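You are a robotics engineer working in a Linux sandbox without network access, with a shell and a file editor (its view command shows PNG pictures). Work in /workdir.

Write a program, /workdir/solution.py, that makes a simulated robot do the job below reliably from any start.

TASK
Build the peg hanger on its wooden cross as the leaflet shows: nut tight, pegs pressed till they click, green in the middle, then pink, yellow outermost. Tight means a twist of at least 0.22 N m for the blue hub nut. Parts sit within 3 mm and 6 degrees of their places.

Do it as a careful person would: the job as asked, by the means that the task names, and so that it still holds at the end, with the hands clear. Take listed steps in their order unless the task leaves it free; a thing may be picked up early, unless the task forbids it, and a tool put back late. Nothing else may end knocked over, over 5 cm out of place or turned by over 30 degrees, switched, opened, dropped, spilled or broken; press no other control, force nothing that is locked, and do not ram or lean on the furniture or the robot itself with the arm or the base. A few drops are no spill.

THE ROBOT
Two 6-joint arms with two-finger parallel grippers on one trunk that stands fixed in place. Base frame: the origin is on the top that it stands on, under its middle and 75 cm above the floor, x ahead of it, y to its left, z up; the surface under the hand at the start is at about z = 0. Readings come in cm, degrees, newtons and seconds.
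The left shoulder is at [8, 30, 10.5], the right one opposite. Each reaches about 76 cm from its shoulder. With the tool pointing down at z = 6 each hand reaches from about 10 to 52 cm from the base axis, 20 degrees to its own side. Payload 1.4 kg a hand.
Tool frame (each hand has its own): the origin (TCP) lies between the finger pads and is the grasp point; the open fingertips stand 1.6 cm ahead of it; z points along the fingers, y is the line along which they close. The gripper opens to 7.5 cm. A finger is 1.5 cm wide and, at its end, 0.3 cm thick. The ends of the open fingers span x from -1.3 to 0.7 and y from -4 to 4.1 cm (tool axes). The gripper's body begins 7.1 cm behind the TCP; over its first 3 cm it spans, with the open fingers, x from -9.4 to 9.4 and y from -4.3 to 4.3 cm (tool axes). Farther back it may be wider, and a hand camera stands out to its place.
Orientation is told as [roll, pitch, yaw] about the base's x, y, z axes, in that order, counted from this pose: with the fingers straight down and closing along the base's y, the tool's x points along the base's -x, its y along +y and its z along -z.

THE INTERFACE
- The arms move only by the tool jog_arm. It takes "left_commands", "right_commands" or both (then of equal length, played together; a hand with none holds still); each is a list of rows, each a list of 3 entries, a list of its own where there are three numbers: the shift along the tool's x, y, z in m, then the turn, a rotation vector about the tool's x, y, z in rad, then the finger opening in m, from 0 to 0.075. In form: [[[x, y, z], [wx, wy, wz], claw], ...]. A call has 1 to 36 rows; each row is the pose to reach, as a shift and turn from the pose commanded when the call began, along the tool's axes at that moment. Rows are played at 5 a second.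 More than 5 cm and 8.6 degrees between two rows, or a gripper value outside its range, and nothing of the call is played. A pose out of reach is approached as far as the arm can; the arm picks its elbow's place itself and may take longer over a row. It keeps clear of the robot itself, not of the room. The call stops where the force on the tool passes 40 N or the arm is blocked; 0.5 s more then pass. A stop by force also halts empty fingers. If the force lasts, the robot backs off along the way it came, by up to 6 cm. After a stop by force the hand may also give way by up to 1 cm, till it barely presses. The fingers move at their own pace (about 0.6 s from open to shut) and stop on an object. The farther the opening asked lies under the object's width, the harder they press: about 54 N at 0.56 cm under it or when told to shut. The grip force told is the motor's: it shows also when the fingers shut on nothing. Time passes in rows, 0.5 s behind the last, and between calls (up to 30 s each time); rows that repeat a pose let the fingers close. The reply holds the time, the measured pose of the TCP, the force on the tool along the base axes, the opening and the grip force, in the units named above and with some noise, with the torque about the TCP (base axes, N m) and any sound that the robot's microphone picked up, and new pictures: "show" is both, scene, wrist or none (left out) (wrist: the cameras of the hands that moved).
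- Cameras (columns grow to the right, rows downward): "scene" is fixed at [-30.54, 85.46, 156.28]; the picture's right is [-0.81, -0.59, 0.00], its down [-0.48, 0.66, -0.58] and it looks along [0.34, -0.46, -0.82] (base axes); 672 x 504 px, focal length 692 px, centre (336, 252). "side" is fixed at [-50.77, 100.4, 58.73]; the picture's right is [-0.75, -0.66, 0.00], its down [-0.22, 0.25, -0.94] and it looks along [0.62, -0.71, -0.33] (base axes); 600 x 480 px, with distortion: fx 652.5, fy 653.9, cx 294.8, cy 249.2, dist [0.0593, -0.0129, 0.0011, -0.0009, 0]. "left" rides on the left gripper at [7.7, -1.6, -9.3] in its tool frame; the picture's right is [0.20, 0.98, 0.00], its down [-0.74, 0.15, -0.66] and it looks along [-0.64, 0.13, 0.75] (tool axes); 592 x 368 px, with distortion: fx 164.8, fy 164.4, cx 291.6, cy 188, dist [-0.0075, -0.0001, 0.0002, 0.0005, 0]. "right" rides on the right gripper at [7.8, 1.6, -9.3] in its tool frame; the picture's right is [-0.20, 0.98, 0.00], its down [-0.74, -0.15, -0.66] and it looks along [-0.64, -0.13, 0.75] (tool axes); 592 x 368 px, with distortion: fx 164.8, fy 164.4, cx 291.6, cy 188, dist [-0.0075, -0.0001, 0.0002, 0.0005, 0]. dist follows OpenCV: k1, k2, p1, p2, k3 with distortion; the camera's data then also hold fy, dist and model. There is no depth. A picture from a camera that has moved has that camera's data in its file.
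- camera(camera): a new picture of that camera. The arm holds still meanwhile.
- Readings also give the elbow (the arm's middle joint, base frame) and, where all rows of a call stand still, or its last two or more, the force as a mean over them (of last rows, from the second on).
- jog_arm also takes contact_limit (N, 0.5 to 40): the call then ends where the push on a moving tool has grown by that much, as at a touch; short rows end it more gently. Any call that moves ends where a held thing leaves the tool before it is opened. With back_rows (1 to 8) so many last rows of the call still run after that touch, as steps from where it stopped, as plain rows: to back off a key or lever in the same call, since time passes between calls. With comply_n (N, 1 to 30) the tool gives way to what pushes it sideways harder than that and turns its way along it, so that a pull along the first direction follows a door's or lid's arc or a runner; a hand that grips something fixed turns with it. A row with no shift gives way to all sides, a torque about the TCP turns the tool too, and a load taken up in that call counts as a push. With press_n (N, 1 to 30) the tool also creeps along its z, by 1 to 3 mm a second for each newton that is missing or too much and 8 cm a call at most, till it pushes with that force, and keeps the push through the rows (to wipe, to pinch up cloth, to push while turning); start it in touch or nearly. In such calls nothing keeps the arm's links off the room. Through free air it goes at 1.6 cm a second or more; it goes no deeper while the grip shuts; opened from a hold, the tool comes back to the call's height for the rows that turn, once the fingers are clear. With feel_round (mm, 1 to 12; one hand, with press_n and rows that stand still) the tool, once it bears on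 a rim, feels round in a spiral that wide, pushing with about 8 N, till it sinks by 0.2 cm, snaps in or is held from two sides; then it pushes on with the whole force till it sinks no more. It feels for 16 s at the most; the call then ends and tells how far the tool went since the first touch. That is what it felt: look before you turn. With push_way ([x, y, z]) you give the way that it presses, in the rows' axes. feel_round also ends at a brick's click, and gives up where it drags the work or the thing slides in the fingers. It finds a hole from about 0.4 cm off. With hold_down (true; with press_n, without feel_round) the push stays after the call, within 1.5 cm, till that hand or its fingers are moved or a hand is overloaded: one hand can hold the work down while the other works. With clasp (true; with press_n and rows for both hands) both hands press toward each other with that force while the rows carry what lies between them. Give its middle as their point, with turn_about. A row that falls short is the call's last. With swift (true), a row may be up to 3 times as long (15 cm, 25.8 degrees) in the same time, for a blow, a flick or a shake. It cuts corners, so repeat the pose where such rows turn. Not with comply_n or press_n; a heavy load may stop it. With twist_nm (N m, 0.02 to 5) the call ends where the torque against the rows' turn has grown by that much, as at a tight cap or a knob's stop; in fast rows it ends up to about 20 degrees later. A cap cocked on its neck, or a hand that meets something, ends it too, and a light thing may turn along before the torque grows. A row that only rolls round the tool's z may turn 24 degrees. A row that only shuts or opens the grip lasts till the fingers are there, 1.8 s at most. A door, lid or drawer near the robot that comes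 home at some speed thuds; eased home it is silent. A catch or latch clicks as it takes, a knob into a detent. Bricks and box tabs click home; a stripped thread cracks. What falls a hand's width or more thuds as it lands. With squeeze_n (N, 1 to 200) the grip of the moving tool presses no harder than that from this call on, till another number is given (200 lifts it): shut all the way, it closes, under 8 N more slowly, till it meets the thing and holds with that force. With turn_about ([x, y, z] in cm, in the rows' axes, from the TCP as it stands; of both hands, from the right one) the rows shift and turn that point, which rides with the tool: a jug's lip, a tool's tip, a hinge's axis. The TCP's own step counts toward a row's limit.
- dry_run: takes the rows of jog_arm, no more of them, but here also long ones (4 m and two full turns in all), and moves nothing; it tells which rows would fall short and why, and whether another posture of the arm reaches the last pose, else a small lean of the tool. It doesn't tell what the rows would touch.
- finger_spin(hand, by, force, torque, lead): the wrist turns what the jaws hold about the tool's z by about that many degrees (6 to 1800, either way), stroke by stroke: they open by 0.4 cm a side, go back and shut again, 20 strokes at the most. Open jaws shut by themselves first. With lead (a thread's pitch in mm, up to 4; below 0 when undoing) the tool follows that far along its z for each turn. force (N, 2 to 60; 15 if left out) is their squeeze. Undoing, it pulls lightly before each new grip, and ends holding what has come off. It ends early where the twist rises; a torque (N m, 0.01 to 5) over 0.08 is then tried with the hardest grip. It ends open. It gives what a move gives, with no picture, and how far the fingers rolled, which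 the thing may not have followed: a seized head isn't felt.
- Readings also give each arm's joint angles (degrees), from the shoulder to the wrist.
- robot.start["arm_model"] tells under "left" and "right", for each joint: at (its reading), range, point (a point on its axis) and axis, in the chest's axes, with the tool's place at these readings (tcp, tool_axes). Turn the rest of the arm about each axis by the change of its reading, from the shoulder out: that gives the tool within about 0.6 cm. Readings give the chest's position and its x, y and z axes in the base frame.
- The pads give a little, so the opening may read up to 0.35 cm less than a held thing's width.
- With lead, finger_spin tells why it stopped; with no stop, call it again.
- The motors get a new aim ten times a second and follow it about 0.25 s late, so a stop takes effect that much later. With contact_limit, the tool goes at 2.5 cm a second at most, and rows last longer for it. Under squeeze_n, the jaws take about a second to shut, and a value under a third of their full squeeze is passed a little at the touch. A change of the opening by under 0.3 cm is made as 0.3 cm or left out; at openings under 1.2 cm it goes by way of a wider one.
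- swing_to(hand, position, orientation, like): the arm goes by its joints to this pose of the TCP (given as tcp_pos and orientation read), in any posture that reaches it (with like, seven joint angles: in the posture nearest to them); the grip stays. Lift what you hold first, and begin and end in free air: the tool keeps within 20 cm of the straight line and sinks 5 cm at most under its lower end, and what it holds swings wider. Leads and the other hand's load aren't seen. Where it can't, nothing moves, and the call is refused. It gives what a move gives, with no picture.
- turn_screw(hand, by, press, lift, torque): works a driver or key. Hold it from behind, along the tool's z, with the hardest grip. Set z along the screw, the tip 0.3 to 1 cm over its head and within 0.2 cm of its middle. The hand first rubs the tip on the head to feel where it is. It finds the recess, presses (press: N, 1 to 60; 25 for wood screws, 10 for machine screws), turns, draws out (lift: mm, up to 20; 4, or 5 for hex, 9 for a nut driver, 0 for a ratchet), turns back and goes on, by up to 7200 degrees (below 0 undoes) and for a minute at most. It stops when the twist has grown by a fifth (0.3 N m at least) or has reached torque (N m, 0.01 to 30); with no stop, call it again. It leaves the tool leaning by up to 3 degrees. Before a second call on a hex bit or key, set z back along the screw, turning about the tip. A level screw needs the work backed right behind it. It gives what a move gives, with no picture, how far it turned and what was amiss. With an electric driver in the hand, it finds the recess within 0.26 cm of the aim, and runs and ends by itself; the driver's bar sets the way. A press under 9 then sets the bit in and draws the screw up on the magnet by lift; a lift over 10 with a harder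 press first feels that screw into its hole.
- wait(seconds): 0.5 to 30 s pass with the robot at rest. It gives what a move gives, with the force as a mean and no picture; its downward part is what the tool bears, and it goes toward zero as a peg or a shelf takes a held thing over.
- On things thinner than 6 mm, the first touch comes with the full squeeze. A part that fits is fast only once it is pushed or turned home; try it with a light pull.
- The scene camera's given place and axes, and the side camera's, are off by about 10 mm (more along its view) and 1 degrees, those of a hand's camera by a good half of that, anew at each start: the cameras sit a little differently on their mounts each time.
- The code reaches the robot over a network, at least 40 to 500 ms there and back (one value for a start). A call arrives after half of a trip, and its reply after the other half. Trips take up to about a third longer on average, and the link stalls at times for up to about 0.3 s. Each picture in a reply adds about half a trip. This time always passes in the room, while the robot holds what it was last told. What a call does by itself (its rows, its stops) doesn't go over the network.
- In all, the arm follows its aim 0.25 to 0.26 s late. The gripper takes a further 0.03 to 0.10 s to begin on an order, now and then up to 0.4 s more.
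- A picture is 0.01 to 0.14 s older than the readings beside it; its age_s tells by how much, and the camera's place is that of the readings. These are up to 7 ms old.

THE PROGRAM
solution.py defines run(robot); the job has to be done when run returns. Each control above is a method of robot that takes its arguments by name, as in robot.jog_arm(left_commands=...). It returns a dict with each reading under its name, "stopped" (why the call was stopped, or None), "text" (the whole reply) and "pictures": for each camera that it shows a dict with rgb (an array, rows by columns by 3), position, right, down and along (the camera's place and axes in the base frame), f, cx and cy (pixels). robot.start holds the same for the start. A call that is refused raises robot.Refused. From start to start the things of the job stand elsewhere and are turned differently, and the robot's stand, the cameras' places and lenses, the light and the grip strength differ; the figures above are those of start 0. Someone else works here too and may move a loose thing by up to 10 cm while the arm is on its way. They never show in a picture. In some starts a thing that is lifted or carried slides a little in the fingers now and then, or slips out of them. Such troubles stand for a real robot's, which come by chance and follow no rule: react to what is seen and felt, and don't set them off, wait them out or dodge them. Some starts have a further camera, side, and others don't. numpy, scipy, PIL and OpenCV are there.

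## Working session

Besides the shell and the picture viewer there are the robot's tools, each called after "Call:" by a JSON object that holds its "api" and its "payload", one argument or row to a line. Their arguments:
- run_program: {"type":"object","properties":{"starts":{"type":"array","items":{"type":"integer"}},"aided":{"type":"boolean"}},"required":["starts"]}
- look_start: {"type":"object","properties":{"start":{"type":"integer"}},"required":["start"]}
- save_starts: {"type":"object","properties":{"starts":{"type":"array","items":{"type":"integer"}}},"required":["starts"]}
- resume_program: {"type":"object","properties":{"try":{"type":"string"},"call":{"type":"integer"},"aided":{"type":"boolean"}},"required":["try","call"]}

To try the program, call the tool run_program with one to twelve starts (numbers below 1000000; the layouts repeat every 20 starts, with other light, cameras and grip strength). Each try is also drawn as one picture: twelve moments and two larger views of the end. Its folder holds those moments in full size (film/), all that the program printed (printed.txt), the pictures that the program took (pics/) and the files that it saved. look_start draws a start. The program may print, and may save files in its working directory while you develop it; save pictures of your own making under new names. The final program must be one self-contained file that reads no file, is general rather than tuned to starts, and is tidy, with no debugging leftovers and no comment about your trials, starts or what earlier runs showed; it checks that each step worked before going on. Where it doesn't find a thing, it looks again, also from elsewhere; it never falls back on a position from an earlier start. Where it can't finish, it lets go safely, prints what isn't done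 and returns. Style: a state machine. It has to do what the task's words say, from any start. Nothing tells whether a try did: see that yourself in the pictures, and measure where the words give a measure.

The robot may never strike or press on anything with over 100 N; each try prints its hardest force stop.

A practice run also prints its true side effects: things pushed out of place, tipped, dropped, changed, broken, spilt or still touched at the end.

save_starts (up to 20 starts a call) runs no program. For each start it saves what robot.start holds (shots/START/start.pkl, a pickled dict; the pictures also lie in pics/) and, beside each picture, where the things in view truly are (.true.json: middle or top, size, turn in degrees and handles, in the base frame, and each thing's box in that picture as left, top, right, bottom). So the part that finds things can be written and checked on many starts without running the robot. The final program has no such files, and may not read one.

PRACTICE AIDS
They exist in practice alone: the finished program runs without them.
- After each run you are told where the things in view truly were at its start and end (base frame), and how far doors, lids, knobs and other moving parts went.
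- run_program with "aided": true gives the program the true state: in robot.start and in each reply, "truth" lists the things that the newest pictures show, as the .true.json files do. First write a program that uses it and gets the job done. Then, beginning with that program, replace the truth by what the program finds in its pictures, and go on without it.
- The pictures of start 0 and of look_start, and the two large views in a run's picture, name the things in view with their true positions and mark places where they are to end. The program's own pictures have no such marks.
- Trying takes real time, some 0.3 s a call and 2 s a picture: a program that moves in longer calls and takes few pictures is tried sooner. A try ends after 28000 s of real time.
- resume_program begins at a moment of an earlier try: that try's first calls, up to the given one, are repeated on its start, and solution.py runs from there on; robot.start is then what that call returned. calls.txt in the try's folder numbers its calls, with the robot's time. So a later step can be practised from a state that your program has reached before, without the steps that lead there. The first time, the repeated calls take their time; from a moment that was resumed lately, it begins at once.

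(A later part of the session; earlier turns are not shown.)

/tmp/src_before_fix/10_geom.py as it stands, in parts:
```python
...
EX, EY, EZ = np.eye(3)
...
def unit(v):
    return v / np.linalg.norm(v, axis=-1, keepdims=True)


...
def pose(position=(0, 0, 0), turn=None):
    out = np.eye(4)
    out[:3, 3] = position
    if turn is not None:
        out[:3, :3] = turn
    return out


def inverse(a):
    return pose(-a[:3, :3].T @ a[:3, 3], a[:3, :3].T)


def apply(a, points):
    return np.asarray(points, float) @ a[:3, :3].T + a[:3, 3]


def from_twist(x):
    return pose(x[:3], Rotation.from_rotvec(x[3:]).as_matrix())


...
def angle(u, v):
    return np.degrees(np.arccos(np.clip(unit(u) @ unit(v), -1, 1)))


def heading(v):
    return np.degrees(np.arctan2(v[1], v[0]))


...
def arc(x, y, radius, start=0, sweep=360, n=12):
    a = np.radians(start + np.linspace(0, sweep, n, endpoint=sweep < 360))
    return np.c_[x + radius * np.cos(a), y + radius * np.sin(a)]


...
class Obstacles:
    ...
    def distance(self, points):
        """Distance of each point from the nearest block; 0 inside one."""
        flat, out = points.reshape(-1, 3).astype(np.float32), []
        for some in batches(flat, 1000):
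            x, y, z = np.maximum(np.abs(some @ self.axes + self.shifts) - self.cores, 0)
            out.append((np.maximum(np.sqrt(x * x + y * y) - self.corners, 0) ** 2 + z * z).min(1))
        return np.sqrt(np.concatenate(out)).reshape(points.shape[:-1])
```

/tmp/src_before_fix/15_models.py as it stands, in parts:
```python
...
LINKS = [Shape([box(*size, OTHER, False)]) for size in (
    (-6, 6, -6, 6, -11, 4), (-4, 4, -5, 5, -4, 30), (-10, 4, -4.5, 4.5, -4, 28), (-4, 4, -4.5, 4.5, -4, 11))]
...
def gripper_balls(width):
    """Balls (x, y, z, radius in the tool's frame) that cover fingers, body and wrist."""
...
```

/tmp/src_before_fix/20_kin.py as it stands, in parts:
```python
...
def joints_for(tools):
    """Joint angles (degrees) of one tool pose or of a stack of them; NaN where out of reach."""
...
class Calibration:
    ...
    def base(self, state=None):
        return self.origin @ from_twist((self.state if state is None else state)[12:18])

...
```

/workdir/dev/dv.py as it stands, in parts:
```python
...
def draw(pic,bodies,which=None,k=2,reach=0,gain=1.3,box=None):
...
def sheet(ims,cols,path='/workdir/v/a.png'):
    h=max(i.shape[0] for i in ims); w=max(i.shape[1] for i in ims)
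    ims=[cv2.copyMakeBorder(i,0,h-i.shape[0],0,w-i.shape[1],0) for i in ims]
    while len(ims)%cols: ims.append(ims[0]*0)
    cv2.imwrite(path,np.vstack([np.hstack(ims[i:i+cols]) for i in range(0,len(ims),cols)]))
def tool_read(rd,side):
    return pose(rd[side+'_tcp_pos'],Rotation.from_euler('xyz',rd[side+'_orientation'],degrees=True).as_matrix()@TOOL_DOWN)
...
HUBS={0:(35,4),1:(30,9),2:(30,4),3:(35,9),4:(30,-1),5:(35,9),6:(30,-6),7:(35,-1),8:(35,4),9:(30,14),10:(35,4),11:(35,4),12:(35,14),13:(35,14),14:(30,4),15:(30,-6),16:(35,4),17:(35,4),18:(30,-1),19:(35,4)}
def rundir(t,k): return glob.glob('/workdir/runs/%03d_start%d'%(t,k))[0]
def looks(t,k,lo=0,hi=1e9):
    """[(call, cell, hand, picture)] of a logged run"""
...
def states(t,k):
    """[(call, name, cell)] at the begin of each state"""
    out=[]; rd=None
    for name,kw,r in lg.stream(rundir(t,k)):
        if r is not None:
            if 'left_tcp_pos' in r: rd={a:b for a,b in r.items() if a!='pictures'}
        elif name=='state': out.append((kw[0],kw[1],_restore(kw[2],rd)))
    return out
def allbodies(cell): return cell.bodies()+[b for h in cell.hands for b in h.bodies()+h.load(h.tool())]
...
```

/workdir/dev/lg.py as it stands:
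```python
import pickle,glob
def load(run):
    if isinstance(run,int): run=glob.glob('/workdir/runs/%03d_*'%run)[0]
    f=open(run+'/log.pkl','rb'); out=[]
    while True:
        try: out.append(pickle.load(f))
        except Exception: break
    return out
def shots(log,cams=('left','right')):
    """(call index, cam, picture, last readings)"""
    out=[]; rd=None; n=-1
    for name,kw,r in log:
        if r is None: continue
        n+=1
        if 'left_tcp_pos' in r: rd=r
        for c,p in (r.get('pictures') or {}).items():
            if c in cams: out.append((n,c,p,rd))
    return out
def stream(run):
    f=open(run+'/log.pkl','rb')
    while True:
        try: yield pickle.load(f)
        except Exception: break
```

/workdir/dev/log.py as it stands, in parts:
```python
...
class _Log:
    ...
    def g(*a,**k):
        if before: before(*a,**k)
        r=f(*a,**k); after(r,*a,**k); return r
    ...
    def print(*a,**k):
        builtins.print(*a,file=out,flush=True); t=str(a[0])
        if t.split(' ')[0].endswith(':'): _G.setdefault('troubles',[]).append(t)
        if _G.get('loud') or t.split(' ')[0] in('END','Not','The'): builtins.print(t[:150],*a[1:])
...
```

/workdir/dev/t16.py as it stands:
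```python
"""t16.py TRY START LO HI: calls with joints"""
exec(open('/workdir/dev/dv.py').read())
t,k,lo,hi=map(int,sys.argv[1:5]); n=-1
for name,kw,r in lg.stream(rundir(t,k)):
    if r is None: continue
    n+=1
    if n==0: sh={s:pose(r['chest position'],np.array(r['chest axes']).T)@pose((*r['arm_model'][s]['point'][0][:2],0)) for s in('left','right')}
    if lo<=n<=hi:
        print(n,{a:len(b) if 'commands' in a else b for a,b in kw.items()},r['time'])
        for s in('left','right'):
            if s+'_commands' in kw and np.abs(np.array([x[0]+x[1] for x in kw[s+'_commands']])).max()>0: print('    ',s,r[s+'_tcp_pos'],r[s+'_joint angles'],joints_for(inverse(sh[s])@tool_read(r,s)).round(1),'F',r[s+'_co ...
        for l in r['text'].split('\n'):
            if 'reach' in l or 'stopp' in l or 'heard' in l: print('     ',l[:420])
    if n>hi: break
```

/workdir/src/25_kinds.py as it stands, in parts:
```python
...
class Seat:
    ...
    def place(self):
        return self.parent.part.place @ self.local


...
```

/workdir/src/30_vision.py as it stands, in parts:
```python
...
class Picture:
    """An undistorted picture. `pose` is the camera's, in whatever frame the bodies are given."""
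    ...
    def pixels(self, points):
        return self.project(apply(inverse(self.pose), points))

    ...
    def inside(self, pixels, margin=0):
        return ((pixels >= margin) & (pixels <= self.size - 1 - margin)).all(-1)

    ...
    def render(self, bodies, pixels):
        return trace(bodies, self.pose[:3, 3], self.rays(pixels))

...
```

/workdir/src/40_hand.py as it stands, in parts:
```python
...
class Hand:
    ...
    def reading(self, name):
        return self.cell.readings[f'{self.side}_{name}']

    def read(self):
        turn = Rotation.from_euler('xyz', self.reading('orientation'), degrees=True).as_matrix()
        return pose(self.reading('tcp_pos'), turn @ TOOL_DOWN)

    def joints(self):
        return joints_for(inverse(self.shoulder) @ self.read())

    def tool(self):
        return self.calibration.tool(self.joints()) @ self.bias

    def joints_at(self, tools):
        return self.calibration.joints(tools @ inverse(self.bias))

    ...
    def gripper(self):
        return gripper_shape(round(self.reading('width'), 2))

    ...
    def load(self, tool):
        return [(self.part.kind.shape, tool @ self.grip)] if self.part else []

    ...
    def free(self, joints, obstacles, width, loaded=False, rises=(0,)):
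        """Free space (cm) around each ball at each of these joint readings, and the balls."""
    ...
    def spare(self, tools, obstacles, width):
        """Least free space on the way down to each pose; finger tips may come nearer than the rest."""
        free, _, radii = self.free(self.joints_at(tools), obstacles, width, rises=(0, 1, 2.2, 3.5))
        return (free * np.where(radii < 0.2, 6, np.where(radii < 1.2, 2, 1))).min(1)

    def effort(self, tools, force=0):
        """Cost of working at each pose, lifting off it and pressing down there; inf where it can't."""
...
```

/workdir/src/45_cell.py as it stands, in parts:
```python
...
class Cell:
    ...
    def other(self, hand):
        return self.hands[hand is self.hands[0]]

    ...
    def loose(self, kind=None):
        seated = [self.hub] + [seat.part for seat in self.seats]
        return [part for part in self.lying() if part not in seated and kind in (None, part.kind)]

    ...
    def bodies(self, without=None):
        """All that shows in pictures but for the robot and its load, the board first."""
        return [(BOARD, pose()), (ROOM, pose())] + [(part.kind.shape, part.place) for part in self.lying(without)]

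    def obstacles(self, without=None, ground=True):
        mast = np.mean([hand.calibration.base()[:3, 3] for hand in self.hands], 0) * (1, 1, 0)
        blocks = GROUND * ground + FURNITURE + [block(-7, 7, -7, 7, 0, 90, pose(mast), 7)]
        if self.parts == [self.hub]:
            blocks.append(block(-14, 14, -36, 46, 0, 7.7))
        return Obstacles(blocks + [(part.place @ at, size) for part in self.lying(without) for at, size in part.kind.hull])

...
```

```bash
cd /workdir; export OMP_NUM_THREADS=1; cat > dev/t19.py <<'E'
exec(open('/workdir/dev/dv.py').read())
ev=pickle.load(open('/tmp/ev.pkl','rb'))
def balls(F,m,w):
    c=apply(m,(0,0,-1.2)); B=np.vstack([gripper_balls(round(w,1)),[(*c,1.7),(*(c*(0.6,0.6,1.12)),1.3)]])
    P=F[:,:3,3]; links=[P[k]+(P[k+1]-P[k])*s for k in(1,2,3) for s in(0.1,0.4,0.7,1)]
    return np.vstack([apply(F[6],B[:,:3]),links]),np.r_[B[:,3],[4.8]*12],np.vstack([B[:,:3],[(99,99,k) for k in range(12)]])
out=[]
for t,k,n,hit,F,m,w in ev:
    if np.linalg.norm(F['left'][6][:3,3]-F['right'][6][:3,3])>45: continue
    (a,ra,la),(b,rb,lb)=(balls(F[s],m[s],w[s]) for s in('left','right'))
    D=np.linalg.norm(a[:,None]-b,axis=2)-ra[:,None]-rb; i,j=np.unravel_index(D.argmin(),D.shape)
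    out.append((D.min(),hit,t,k,n,la[i].round(1),lb[j].round(1),w))
for o in out:
    if o[1]: print(o)
print()
last=None
for o in sorted([o for o in out if not o[1]],key=lambda o:o[0])[:120]:
    key=(o[2],o[3],o[4]//10)
    if key!=last and o[0]<3.6: print(o)
    last=key
E
python dev/t19.py | sed 's/np.float64//g; s/array//g' | cut -c1-150 | head -40
```

```text
((0.9135543481321986), True, 11, 0, 96, ([99., 99., 11.]), ([-7.8,  5. , -7.6]), {'left': 2.19, 'right': 7.48})
((-0.8597951029735073), True, 11, 0, 97, ([-5.4, -3.4, -7.6]), ([ 0.3,  4.2, -1.5]), {'left': 2.19, 'right': 7.48})
((-0.14086525547075945), True, 11, 0, 213, ([ -4.4,   0. , -11. ]), ([-7.8,  5. , -7.6]), {'left': 4.67, 'right': 7.51})
((0.15350837221179203), True, 11, 0, 214, ([ -4.4,   0. , -11. ]), ([-7.8,  5. , -7.6]), {'left': 4.67, 'right': 7.51})
((-0.9663293279793445), True, 11, 13, 96, ([-3.1, -3.4, -7.6]), ([-4.4, -4.7, -3.7]), {'left': 2.18, 'right': 7.47})
((-0.808326454881898), True, 11, 13, 414, ([-5.4, -3.4, -7.6]), ([-7.8,  5. , -7.6]), {'left': 2.27, 'right': 7.47})
((-0.9374774576482738), True, 11, 6, 111, ([99., 99., 11.]), ([-7.8,  5. , -7.6]), {'left': 2.19, 'right': 7.47})
((-1.1222688019471065), True, 11, 6, 112, ([99., 99., 11.]), ([-7.8,  5. , -7.6]), {'left': 2.19, 'right': 7.47})
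((4.147917615846102), True, 11, 6, 569, ([-7.8, -3.4, -7.6]), ([99., 99., 11.]), {'left': 0.0, 'right': 1.2})
((0.5201386365876438), True, 11, 9, 268, ([-7.8, -3.6, -7.6]), ([-5.2,  5. , -5. ]), {'left': 4.75, 'right': 7.49})
((0.8594304286641017), True, 11, 9, 275, ([ -4.4,   0. , -11. ]), ([-7.8, -5. , -7.6]), {'left': 3.56, 'right': 7.49})
((0.8577621392872872), True, 11, 9, 276, ([ -4.4,   0. , -11. ]), ([-7.8, -5. , -7.6]), {'left': 3.56, 'right': 7.49})
((0.8485379907563), True, 11, 9, 277, ([ -4.4,   0. , -11. ]), ([-7.8, -5. , -7.6]), {'left': 3.56, 'right': 7.49})

((-1.1302233604143743), False, 11, 13, 415, ([-5.4, -3.4, -7.6]), ([ 0. ,  4.7, -3.7]), {'left': 2.3, 'right': 7.49})
((-1.0048364792013902), False, 11, 9, 146, ([-3.1, -3.4, -7.6]), ([-0.5, -3.9,  1.5]), {'left': 2.21, 'right': 7.49})
((-0.5841214738916256), False, 11, 9, 437, ([-7.8, -5. , -7.6]), ([-7.8,  1.7, -7.6]), {'left': 7.49, 'right': 7.49})
((-0.21615099942476346), False, 11, 13, 209, ([  8.6,  -1.9, -10.3]), ([-7.8, -1.6, -7.6]), {'left': 4.71, 'right': 7.5})
((-0.019001915597128716), False, 11, 13, 210, ([  8.6,  -1.9, -10.3]), ([-0.2,  5. , -5. ]), {'left': 4.71, 'right': 7.5})
((0.44068809429445477), False, 11, 9, 119, ([-7.8, -1.6, -7.6]), ([-5.2, -5. , -5. ]), {'left': 7.49, 'right': 7.49})
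((0.45578261576226264), False, 11, 9, 148, ([-7.8, -5. , -7.6]), ([-3.1, -5. , -7.6]), {'left': 7.49, 'right': 7.49})
((0.4765488909879778), False, 11, 9, 438, ([-7.8, -5. , -7.6]), ([-7.8, -1.6, -7.6]), {'left': 7.49, 'right': 7.49})
((0.9996941833456274), False, 11, 9, 118, ([-5.4, -5. , -7.6]), ([-7.8, -5. , -7.6]), {'left': 7.49, 'right': 7.49})
((1.2764250690125376), False, 11, 6, 114, ([-7.8, -4.9, -7.6]), ([-7.8,  5. , -7.6]), {'left': 7.44, 'right': 7.47})
((1.5439786907580935), False, 11, 9, 274, ([-7.8, -3.4, -7.6]), ([-4.4, -4.7, -3.7]), {'left': 3.56, 'right': 7.49})
((1.8308762038737312), False, 11, 9, 490, ([-7.8, -5. , -7.6]), ([-7.8,  1.7, -7.6]), {'left': 7.49, 'right': 7.49})
((2.76915109497545), False, 11, 9, 149, ([-5.2, -5. , -5. ]), ([-7.8, -5. , -7.6]), {'left': 7.49, 'right': 7.49})
((2.9342324193436213), False, 11, 9, 488, ([-7.8, -3.4, -7.6]), ([-7.8,  1.7, -7.6]), {'left': 0.0, 'right': 7.49})
((3.120275820444846), False, 11, 0, 215, ([-7.8, -5. , -7.6]), ([-7.8,  5. , -7.6]), {'left': 7.48, 'right': 7.51})
((3.369731607932112), False, 11, 0, 98, ([-7.8, -5. , -7.6]), ([-0.7,  5. , -7.6]), {'left': 7.45, 'right': 7.48})
```

```bash
cd /workdir; export OMP_NUM_THREADS=1; python dev/t16.py 11 9 427 433 | cut -c1-200; cat > dev/t14.py <<'E'
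"""t14.py TRY START LO HI: looks with outlines of all parts"""
exec(open('/workdir/dev/dv.py').read())
t,k,lo,hi=map(int,sys.argv[1:5]); ims=[]; sc=float(sys.argv[5]) if len(sys.argv)>5 else 1.5
for n,cell,h,p in looks(t,k,lo,hi):
    if len(sys.argv)>6 and h.side!=sys.argv[6]: continue
    B=allbodies(cell); which=[0]+list(range(2,len(cell.bodies())))+[i for i,b in enumerate(B) if i>=len(cell.bodies()) and b[0] not in LINKS]
    im=draw(p,B,which,sc,0); cv2.putText(im,'%d %s %s'%(n,h.side,p.located),(5,20),0,0.7,(0,255,255),2); ims.append(im)
sheet(ims,2 if sc>1.1 else 3)
E
python dev/t14.py 11 9 428 432 1.3
```

```text
427 {'show': 'none', 'left_commands': 2} 971.9
     left [41.16, 12.77, 15.51] [24.9, 23.8, 0.0, 68.0, 74.5, 93.5, 24.7] [-24.9  23.9  67.9  74.5   3.4 -24.7] F [-4.6, 1.8, -1.7] 2.31
428 {'show': 'wrist', 'left_commands': 4, 'right_commands': 4} 973.3
     left [42.48, 12.22, 19.23] [24.9, 27.5, 0.0, 53.9, 82.0, 93.6, 24.7] [-24.9  27.6  53.9  82.    3.6 -24.6] F [-5.6, 3.3, -4.5] 2.31
429 {'show': 'none', 'right_commands': 13} 978.0
     right [26.04, -46.69, 24.81] [-39.9, -9.5, 0.0, 85.1, 79.4, 89.6, -0.7] [-39.8  -9.5  85.2  79.3   0.3  -0.7] F [2.0, -1.5, 1.6] 0.0
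430 {'show': 'wrist', 'left_commands': 17} 982.0
     left [26.87, -6.65, 11.75] [62.9, 39.8, 0.0, 52.0, 82.6, 89.0, -29.4] [-62.8  39.8  51.9  82.6  -1.1  29.4] F [1.2, -1.6, 1.5] 3.5
431 {'show': 'none', 'left_commands': 3} 983.9
     left [28.01, -6.05, 9.19] [62.4, 41.9, 0.0, 54.7, 80.6, 91.7, -32.0] [-62.4  42.   54.5  80.7   1.7  32. ] F [2.4, -2.6, 6.6] 3.5
432 {'show': 'wrist', 'left_commands': 7} 985.8
     left [31.68, -7.91, 5.8] [60.6, 44.6, 0.0, 57.9, 69.0, 94.7, -33.1] [-60.6  44.7  57.8  69.    4.6  33.1] F [6.4, -1.6, 6.1] 3.56
433 {'show': 'none', 'left_commands': 5} 987.7
     left [29.97, -7.58, 8.41] [61.1, 47.5, 0.0, 46.6, 81.5, 91.3, -33.3] [-61.   47.4  46.7  81.4   1.3  33.3] F [0.3, 3.0, 1.0] 3.53
```

View /workdir/v/a.png

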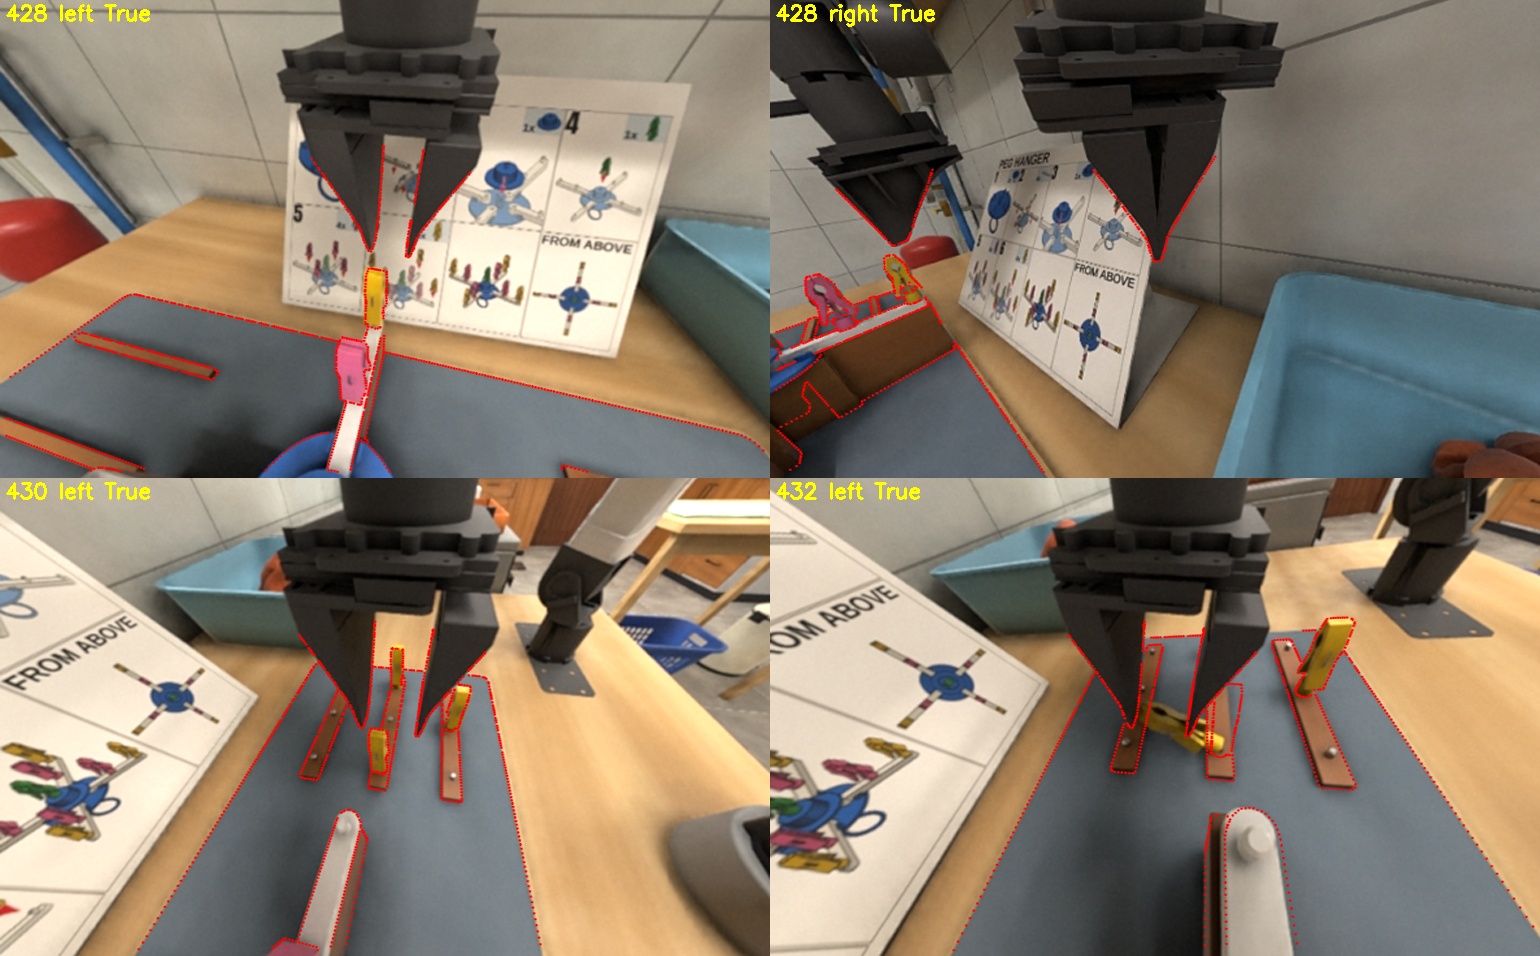

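```bash
cd /workdir; export OMP_NUM_THREADS=1; cat > dev/t20.py <<'E'
exec(open('/workdir/dev/dv.py').read())
C=[]
for k in (9,13):
  for n,cell,h,p in looks(11,k,0,430):
    o=cell.other(h); T=o.tool(); cam=apply(T,o.mount[:3,3]); px=p.pixels(np.array([cam,apply(T,(0,0,-12))])); d=np.linalg.norm(cam-p.pose[:3,3])
    v=inverse(T)[:3,:3]@unit(cam-p.pose[:3,3])
    if p.located and p.inside(px,45).all() and apply(inverse(p.pose),cam)[2]>5 and p.render([(h.gripper(),h.tool())],px)[2].max()<0: C.append((d,k,n,v,cell,h,p))
print(len(C)); ims=[]; used=[]
for d,k,n,v,cell,h,p in sorted(C,key=lambda c:c[0]):
    if any(angle(v,u)<28 for u in used) or len(ims)>=6: continue
    used.append(v); o=cell.other(h); T=o.tool(); print(k,n,h.side,round(d,1),v)
    s=3; im=cv2.resize((255*(p.rgb[...,::-1]/255)**0.55).astype(np.uint8),None,fx=s,fy=s,interpolation=cv2.INTER_CUBIC)
    c,r=o.balls(o.joints()[None],o.reading('width')); c=c[0]
    for x,q in zip(c,r):
        if q>1.2 and q<4:
            z=apply(inverse(p.pose),x)[2]
            if z>3: cv2.circle(im,tuple((p.pixels(x)*s).astype(int).tolist()),int(q*p.focal[0]/z*s),(0,0,255) if q in(1.7,1.3) else (0,200,0),1)
    m=(p.pixels(apply(T,o.mount[:3,3]*(0.6,0.6,1)))*s).astype(int); x0,y0=np.clip(m-(290,250),0,(592*s-580,368*s-500)); ims.append(np.ascontiguousarray(im[y0:y0+500,x0:x0+580][::-1,::-1]))
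sheet(ims,3)
E
python dev/t20.py
```

```text
29
9 71 right 16.7 [-0.98 -0.11 -0.14]
9 374 left 29.7 [ 0.97  0.2  -0.11]
9 271 left 42.6 [ 0.53 -0.83 -0.13]
9 366 right 51.5 [ 0.9  -0.22 -0.37]
```

View /workdir/v/a.png

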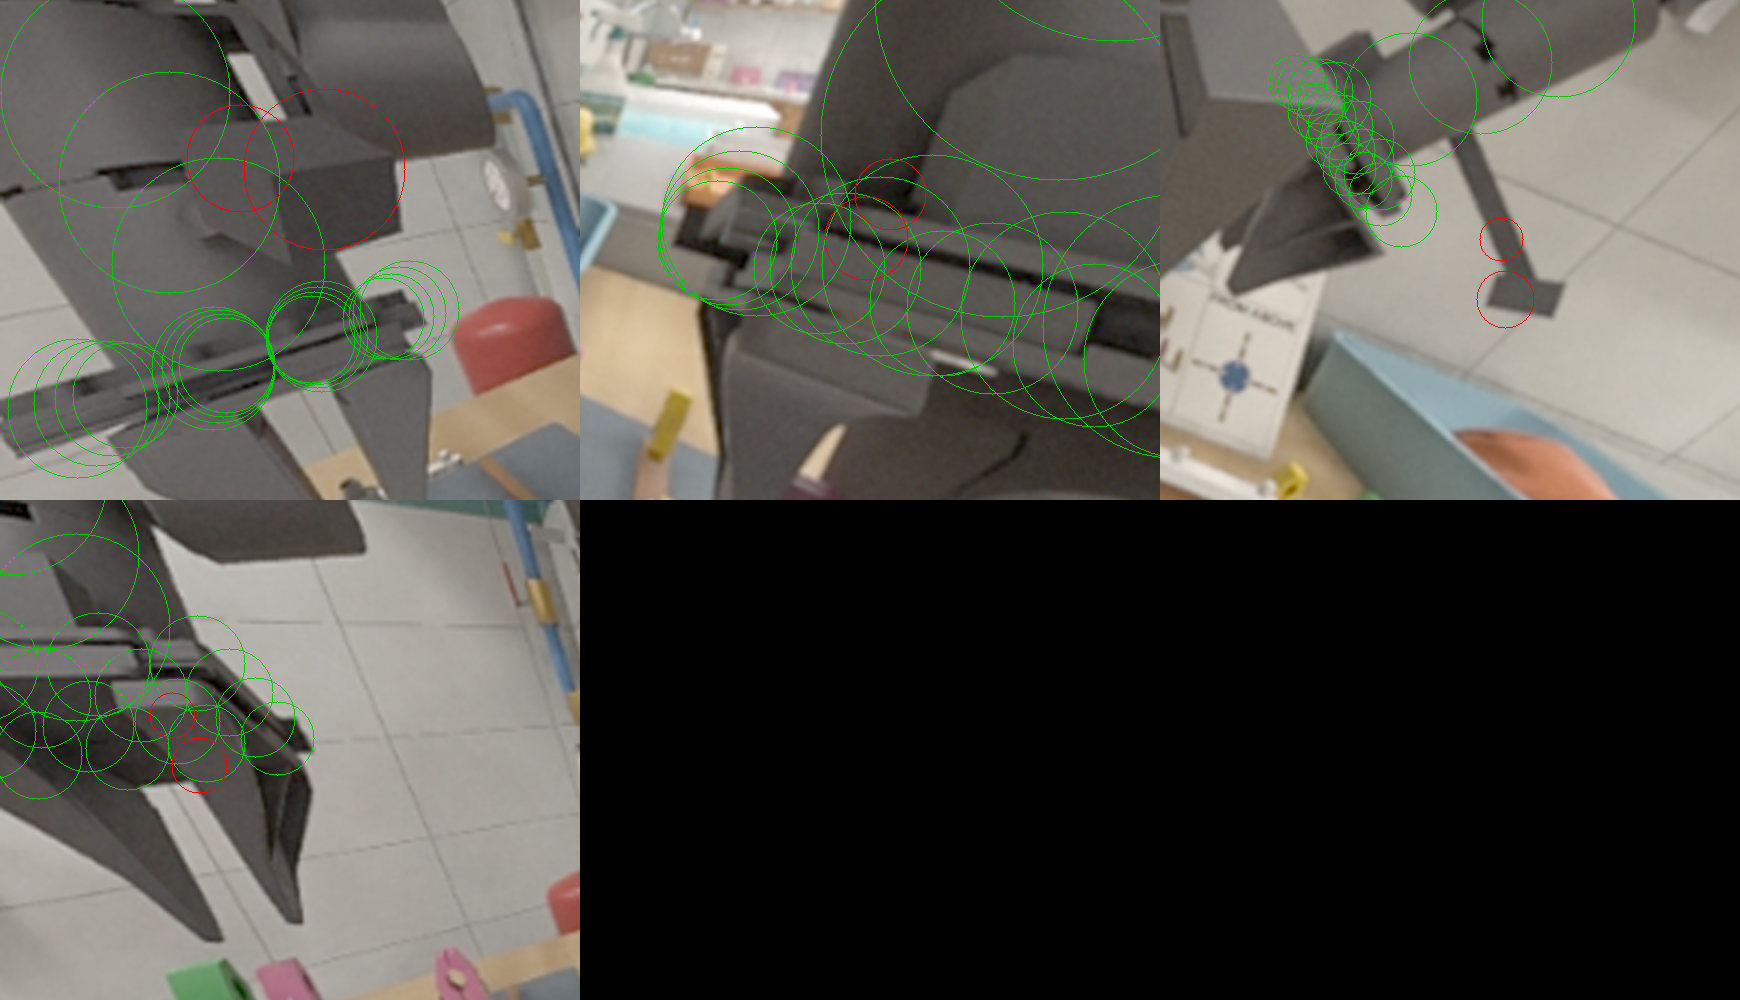

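```bash
cd /workdir; export OMP_NUM_THREADS=1; cat > /tmp/a.py <<'E'
exec(open('/workdir/dev/dv.py').read())
n0,cell,h,p=looks(11,9,430,430)[0]
peg=min(cell.loose(),key=lambda q:np.linalg.norm(q.place[:2,3]-(-.5,-19))); print(peg.place[:3,3],heading(peg.place[:,0]),angle(peg.place[:3,2],EZ))
n=-1
def show(tag,T): 
    J=joints_for(inverse(h.shoulder)@T); t=h.calibration.tool(J)@h.bias; c,r=h.balls(J[None],3.5); fr=cell.obstacles().distance(c[0])-r
    print(tag,'tips in peg frame',apply(inverse(peg.place)@t,[(0,1.75,1.6),(0,-1.75,1.6)]).round(2).tolist(),'lean %.0f'%angle(t[:3,2],-EZ),J.round(0),'cam',apply(t,h.mount[:3,3]),'free %.1f'%fr.min())
for name,kw,r in lg.stream(rundir(11,9)):
    if r is None: continue
    n+=1
    if n in(431,432):
        for d,w,o in kw['left_commands']: show('  row',tool_read(last,'left')@from_twist(np.r_[np.array(d)*100,w]))
    if n in(430,431,432): show(n,tool_read(r,'left')); print(r['left_torque'],r['left_contact_force'],[(x['centre'],x['tilt']) for x in r.get('truth') or [] if 'yellow' in x['name']])
    last=r
    if n>432: break
E
python /tmp/a.py
```

```text
[ -0.54 -19.     1.39] -92.45723888437739 0.6037163056236158
430 tips in peg frame [[-0.69, 0.53, 8.55], [-0.66, -2.97, 8.52]] lean 1 [-63.  40.  52.  83.  -1.  29.] cam [-3.26 -9.78 21.61] free 2.3
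[-0.05, -0.06, 0.05] [1.2, -1.6, 1.5] [([22.5, -11.0, 4.5], 0), ([29.5, -5.0, 4.5], 0), ([29.5, -17.0, 4.5], 0), ([41.7, 14.1, 12.5], 0)]
  row tips in peg frame [[-0.62, 0.95, 7.12], [-0.62, -2.55, 7.1]] lean 2 [-63.  41.  53.  81.  -1.  30.] cam [ -2.72 -10.02  20.33] free 1.0
  row tips in peg frame [[-0.54, 1.38, 5.69], [-0.58, -2.12, 5.68]] lean 3 [-62.  42.  54.  79.  -0.  31.] cam [ -2.18 -10.27  19.04] free 0.6
  row tips in peg frame [[-0.46, 1.8, 4.26], [-0.54, -1.7, 4.26]] lean 4 [-62.  44.  55.  78.  -0.  32.] cam [ -1.64 -10.52  17.76] free 1.0
431 tips in peg frame [[-1.32, 1.67, 6.14], [-1.42, -1.83, 6.07]] lean 5 [-62.  42.  54.  81.   2.  32.] cam [-1.98 -9.84 19.7 ] free 0.9
[0.01, -0.06, 0.0] [2.4, -2.6, 6.6] [([22.5, -11.0, 4.5], 0), ([30.1, -4.8, 4.5], 11), ([29.5, -17.0, 4.5], 0), ([41.7, 14.1, 12.5], 0)]
  row tips in peg frame [[-1.17, 1.69, 5.56], [-1.27, -1.8, 5.5]] lean 5 [-62.  42.  55.  80.   1.  32.] cam [-1.92 -9.96 19.11] free 0.9
  row tips in peg frame [[-1.03, 1.72, 4.98], [-1.12, -1.78, 4.93]] lean 5 [-62.  43.  56.  78.   1.  32.] cam [ -1.86 -10.07  18.52] free 0.9
  row tips in peg frame [[-0.88, 1.74, 4.4], [-0.97, -1.76, 4.36]] lean 4 [-62.  43.  57.  77.   1.  32.] cam [ -1.81 -10.18  17.93] free 0.9
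  row tips in peg frame [[-0.74, 1.76, 3.82], [-0.82, -1.74, 3.8]] lean 4 [-62.  43.  58.  76.   1.  32.] cam [ -1.75 -10.29  17.34] free 1.0
  row tips in peg frame [[-0.59, 1.78, 3.24], [-0.67, -1.72, 3.23]] lean 4 [-62.  43.  58.  75.   0.  32.] cam [ -1.7  -10.4   16.75] free 1.0
  row tips in peg frame [[-0.45, 1.8, 2.66], [-0.52, -1.7, 2.66]] lean 4 [-62.  44.  59.  74.  -0.  32.] cam [ -1.64 -10.52  16.16] free 1.0
  row tips in peg frame [[-0.45, 1.8, 2.66], [-0.52, -1.7, 2.66]] lean 4 [-62.  44.  59.  74.  -0.  32.] cam [ -1.64 -10.52  16.16] free 1.0
432 tips in peg frame [[0.42, 5.43, 2.69], [0.37, 1.96, 2.29]] lean 7 [-61.  45.  58.  69.   5.  33.] cam [  0.56 -11.03  15.39] free -0.5
[0.04, -0.04, 0.05] [6.4, -1.6, 6.1] [([22.5, -11.0, 4.5], 0), ([32.3, -5.6, 3.1], 66), ([29.5, -17.0, 4.5], 0), ([41.7, 14.1, 12.5], 0)]
```

```bash
cd /workdir; export OMP_NUM_THREADS=1; cat > /tmp/a.py <<'E'
exec(open('/workdir/dev/dv.py').read())
S=states(11,6); n,name,cell=[s for s in S if s[1]=='choose' and s[0]>=412][0]
seat=[s for s in cell.seats if s.part is None][0]; print(n,seat.place()[:3,3]); part=cell.loose(seat.kind)[0]
costs,grasps,widths,proper=part.kind.grasps
for h in cell.hands:
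    print(h.side,h.calibration.base()[:3,3])
    G=grasps[proper]; T=seat.place()@G; e=h.effort(T,22); ok=np.isfinite(e); sp=h.spare(T[ok],cell.obstacles(part),2.1)
    print(ok.sum(),(sp>0).sum(),sp.max())
    for i in np.argsort(-sp)[:4]:
        t=T[ok][i]; fr,c,r=h.free(h.joints_at(t[None]),cell.obstacles(part),2.1); j=fr[0].argmin()
        print('  ',t[:3,3],'z',t[:3,2],'x',t[:3,0],h.joints_at(t).round(0),'e %.1f spare %.2f'%(e[ok][i],sp[i]),'worst',c[0,j],r[j].round(1),fr[0,j].round(2))
    bad=~ok&(T[:,2,2]<-.47)&(np.abs(G[:,2,3]-4.5)<.6)
    print('  unreachable e.g.',[ (h.joints_at(t).round(0).tolist(),t[:3,2].round(1).tolist()) for t in T[bad][::max(1,bad.sum()//5)]])
E
python /tmp/a.py
```

```text
412 [-11.86   0.26   9.37]
left [-23.44  35.97  10.19]
336 0 -1.2132269859313964
   [-12.28   0.28  13.56] z [ 0. -0. -1.] x [-1.    0.01 -0.  ] [-66.  26.  69.  82.  -0. -66.] e 2.4 spare -1.21 worst [-20.69  -0.99  23.43] 1.7 -1.21
   [-12.31   0.28  13.54] z [ 0.07 -0.   -1.  ] x [-1.    0.01 -0.07] [-68.  25.  71.  81.   4. -68.] e 1.4 spare -1.45 worst [-21.39  -0.98  22.8 ] 1.7 -1.45
   [-12.31   0.28  14.24] z [ 0.07 -0.   -1.  ] x [-1.    0.01 -0.07] [-68.  25.  69.  82.   4. -68.] e 2.5 spare -1.45 worst [-21.39  -0.98  23.5 ] 1.7 -1.45
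   [-11.99   0.28  14.62] z [ 0.14 -0.01 -0.99] x [-0.99  0.01 -0.14] [-69.  24.  69.  82.   7. -69.] e 2.1 spare -1.53 worst [-21.69  -0.98  23.22] 1.7 -1.53
  unreachable e.g. [([-64.0, 34.0, 59.0, 101.0, -28.0, 120.0], [-0.5, 0.0, -0.9]), ([-52.0, 65.0, 35.0, 126.0, -43.0, -32.0], [-0.9, 0.0, -0.5]), ([-60.0, 36.0, 58.0, 93.0, -14.0, -59.0], [-0.3, 0.0, -1.0]), ([-56.0, 44.0, 49.0, 102.0, -23.0, -52.0], [-0.5, 0.0, -0.9]), ([-72.0, 24.0, 70.0, 88.0, -11.0, 108.0], [-0.2, -0.0, -1.0]), ([-57.0, 53.0, 34.0, 131.0, -43.0, 140.0], [-0.8, 0.0, -0.6])]
right [-23.42 -24.01  10.38]
407 0 -1.7
   [-11.89   0.28  16.52] z [ 0.07 -0.   -1.  ] x [-1.    0.01 -0.07] [58.  3. 92. 82. -4. 62.] e 1.8 spare -1.70 worst [-20.95   2.28  26.09] 1.7 -1.7
   [-12.     0.29  16.52] z [ 0.14 -0.01 -0.99] x [-0.99  0.01 -0.14] [61.  1. 94. 80. -8. 64.] e 1.4 spare -1.70 worst [-21.7    2.29  25.43] 1.7 -1.7
   [-12.2    0.29  16.49] z [ 0.28 -0.01 -0.96] x [-0.96  0.01 -0.28] [ 66.  -2.  97.  78. -16.  68.] e 1.2 spare -1.70 worst [-23.04   2.3   23.96] 1.7 -1.7
   [-12.1    0.29  16.5 ] z [ 0.21 -0.01 -0.98] x [-0.98  0.01 -0.21] [ 63.  -1.  95.  79. -12.  66.] e 1.2 spare -1.70 worst [-22.4    2.3   24.72] 1.7 -1.7
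  unreachable e.g. [([55.0, 11.0, 92.0, 95.0, 25.0, -126.0], [-0.5, 0.0, -0.9]), ([46.0, 27.0, 81.0, 116.0, 36.0, -147.0], [-0.8, 0.0, -0.6]), ([43.0, 26.0, 84.0, 96.0, 24.0, 41.0], [-0.6, 0.0, -0.8]), ([43.0, 26.0, 83.0, 97.0, 23.0, 41.0], [-0.6, 0.0, -0.8]), ([63.0, 2.0, 97.0, 86.0, 13.0, -115.0], [-0.3, 0.0, -1.0])]
```

```bash
cd /workdir; export OMP_NUM_THREADS=1; cat > /tmp/a.py <<'E'
exec(open('/workdir/dev/dv.py').read())
C=[]; k=6
for n,cell,h,p in looks(11,k,0,420):
    O=np.array([-HUBS[k][0],-HUBS[k][1],0.]); pts=O+np.array([(2,0,0),(4,0,22)]); px=p.pixels(pts)
    if p.located and p.inside(px,8).all() and (apply(inverse(p.pose),pts)[:,2]>5).all() and p.render(p.hands,p.pixels(np.linspace(*pts,8)))[2].max()<0: C.append((np.linalg.norm(p.pose[:2,3]-O[:2]),n,p,O))
print(len(C)); ims=[]; used=[]
def overlay(p,O,s):
    im=cv2.resize((255*(p.rgb[...,::-1]/255)**0.7).astype(np.uint8),None,fx=s,fy=s,interpolation=cv2.INTER_CUBIC)
    for x,col in((0,(0,255,0)),(6,(0,0,255))):
        for z in range(0,61,5):
            P=O+(x,0,z)
            if apply(inverse(p.pose),P)[2]>3: cv2.circle(im,tuple((p.pixels(P)*s).astype(int).tolist()),3,col,-1)
    for x,y in arc(0,0,6,n=24): cv2.circle(im,tuple((p.pixels(O+(x,y,0))*s).astype(int).tolist()),2,(255,255,0),-1)
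    return im
for d,n,p,O in sorted(C,key=lambda c:c[0]):
    v=(p.pose[:3,3]-O)*(1,1,0)
    if any(angle(v,u)<25 for u in used) or len(ims)>=2: continue
    used.append(v); print(n,v); ims.append(np.ascontiguousarray(overlay(p,O,1.4)[::-1,::-1]))
st=pickle.load(open('/workdir/shots/0/start.pkl','rb'))
for c in('scene','side'):
    ims.append(overlay(Picture(st['pictures'][c]),np.zeros(3),1.2))
sheet(ims,2)
E
python /tmp/a.py
```

```text
4
218 [33.16 10.85  0.  ]
412 [ 27.43 -26.25   0.  ]
```

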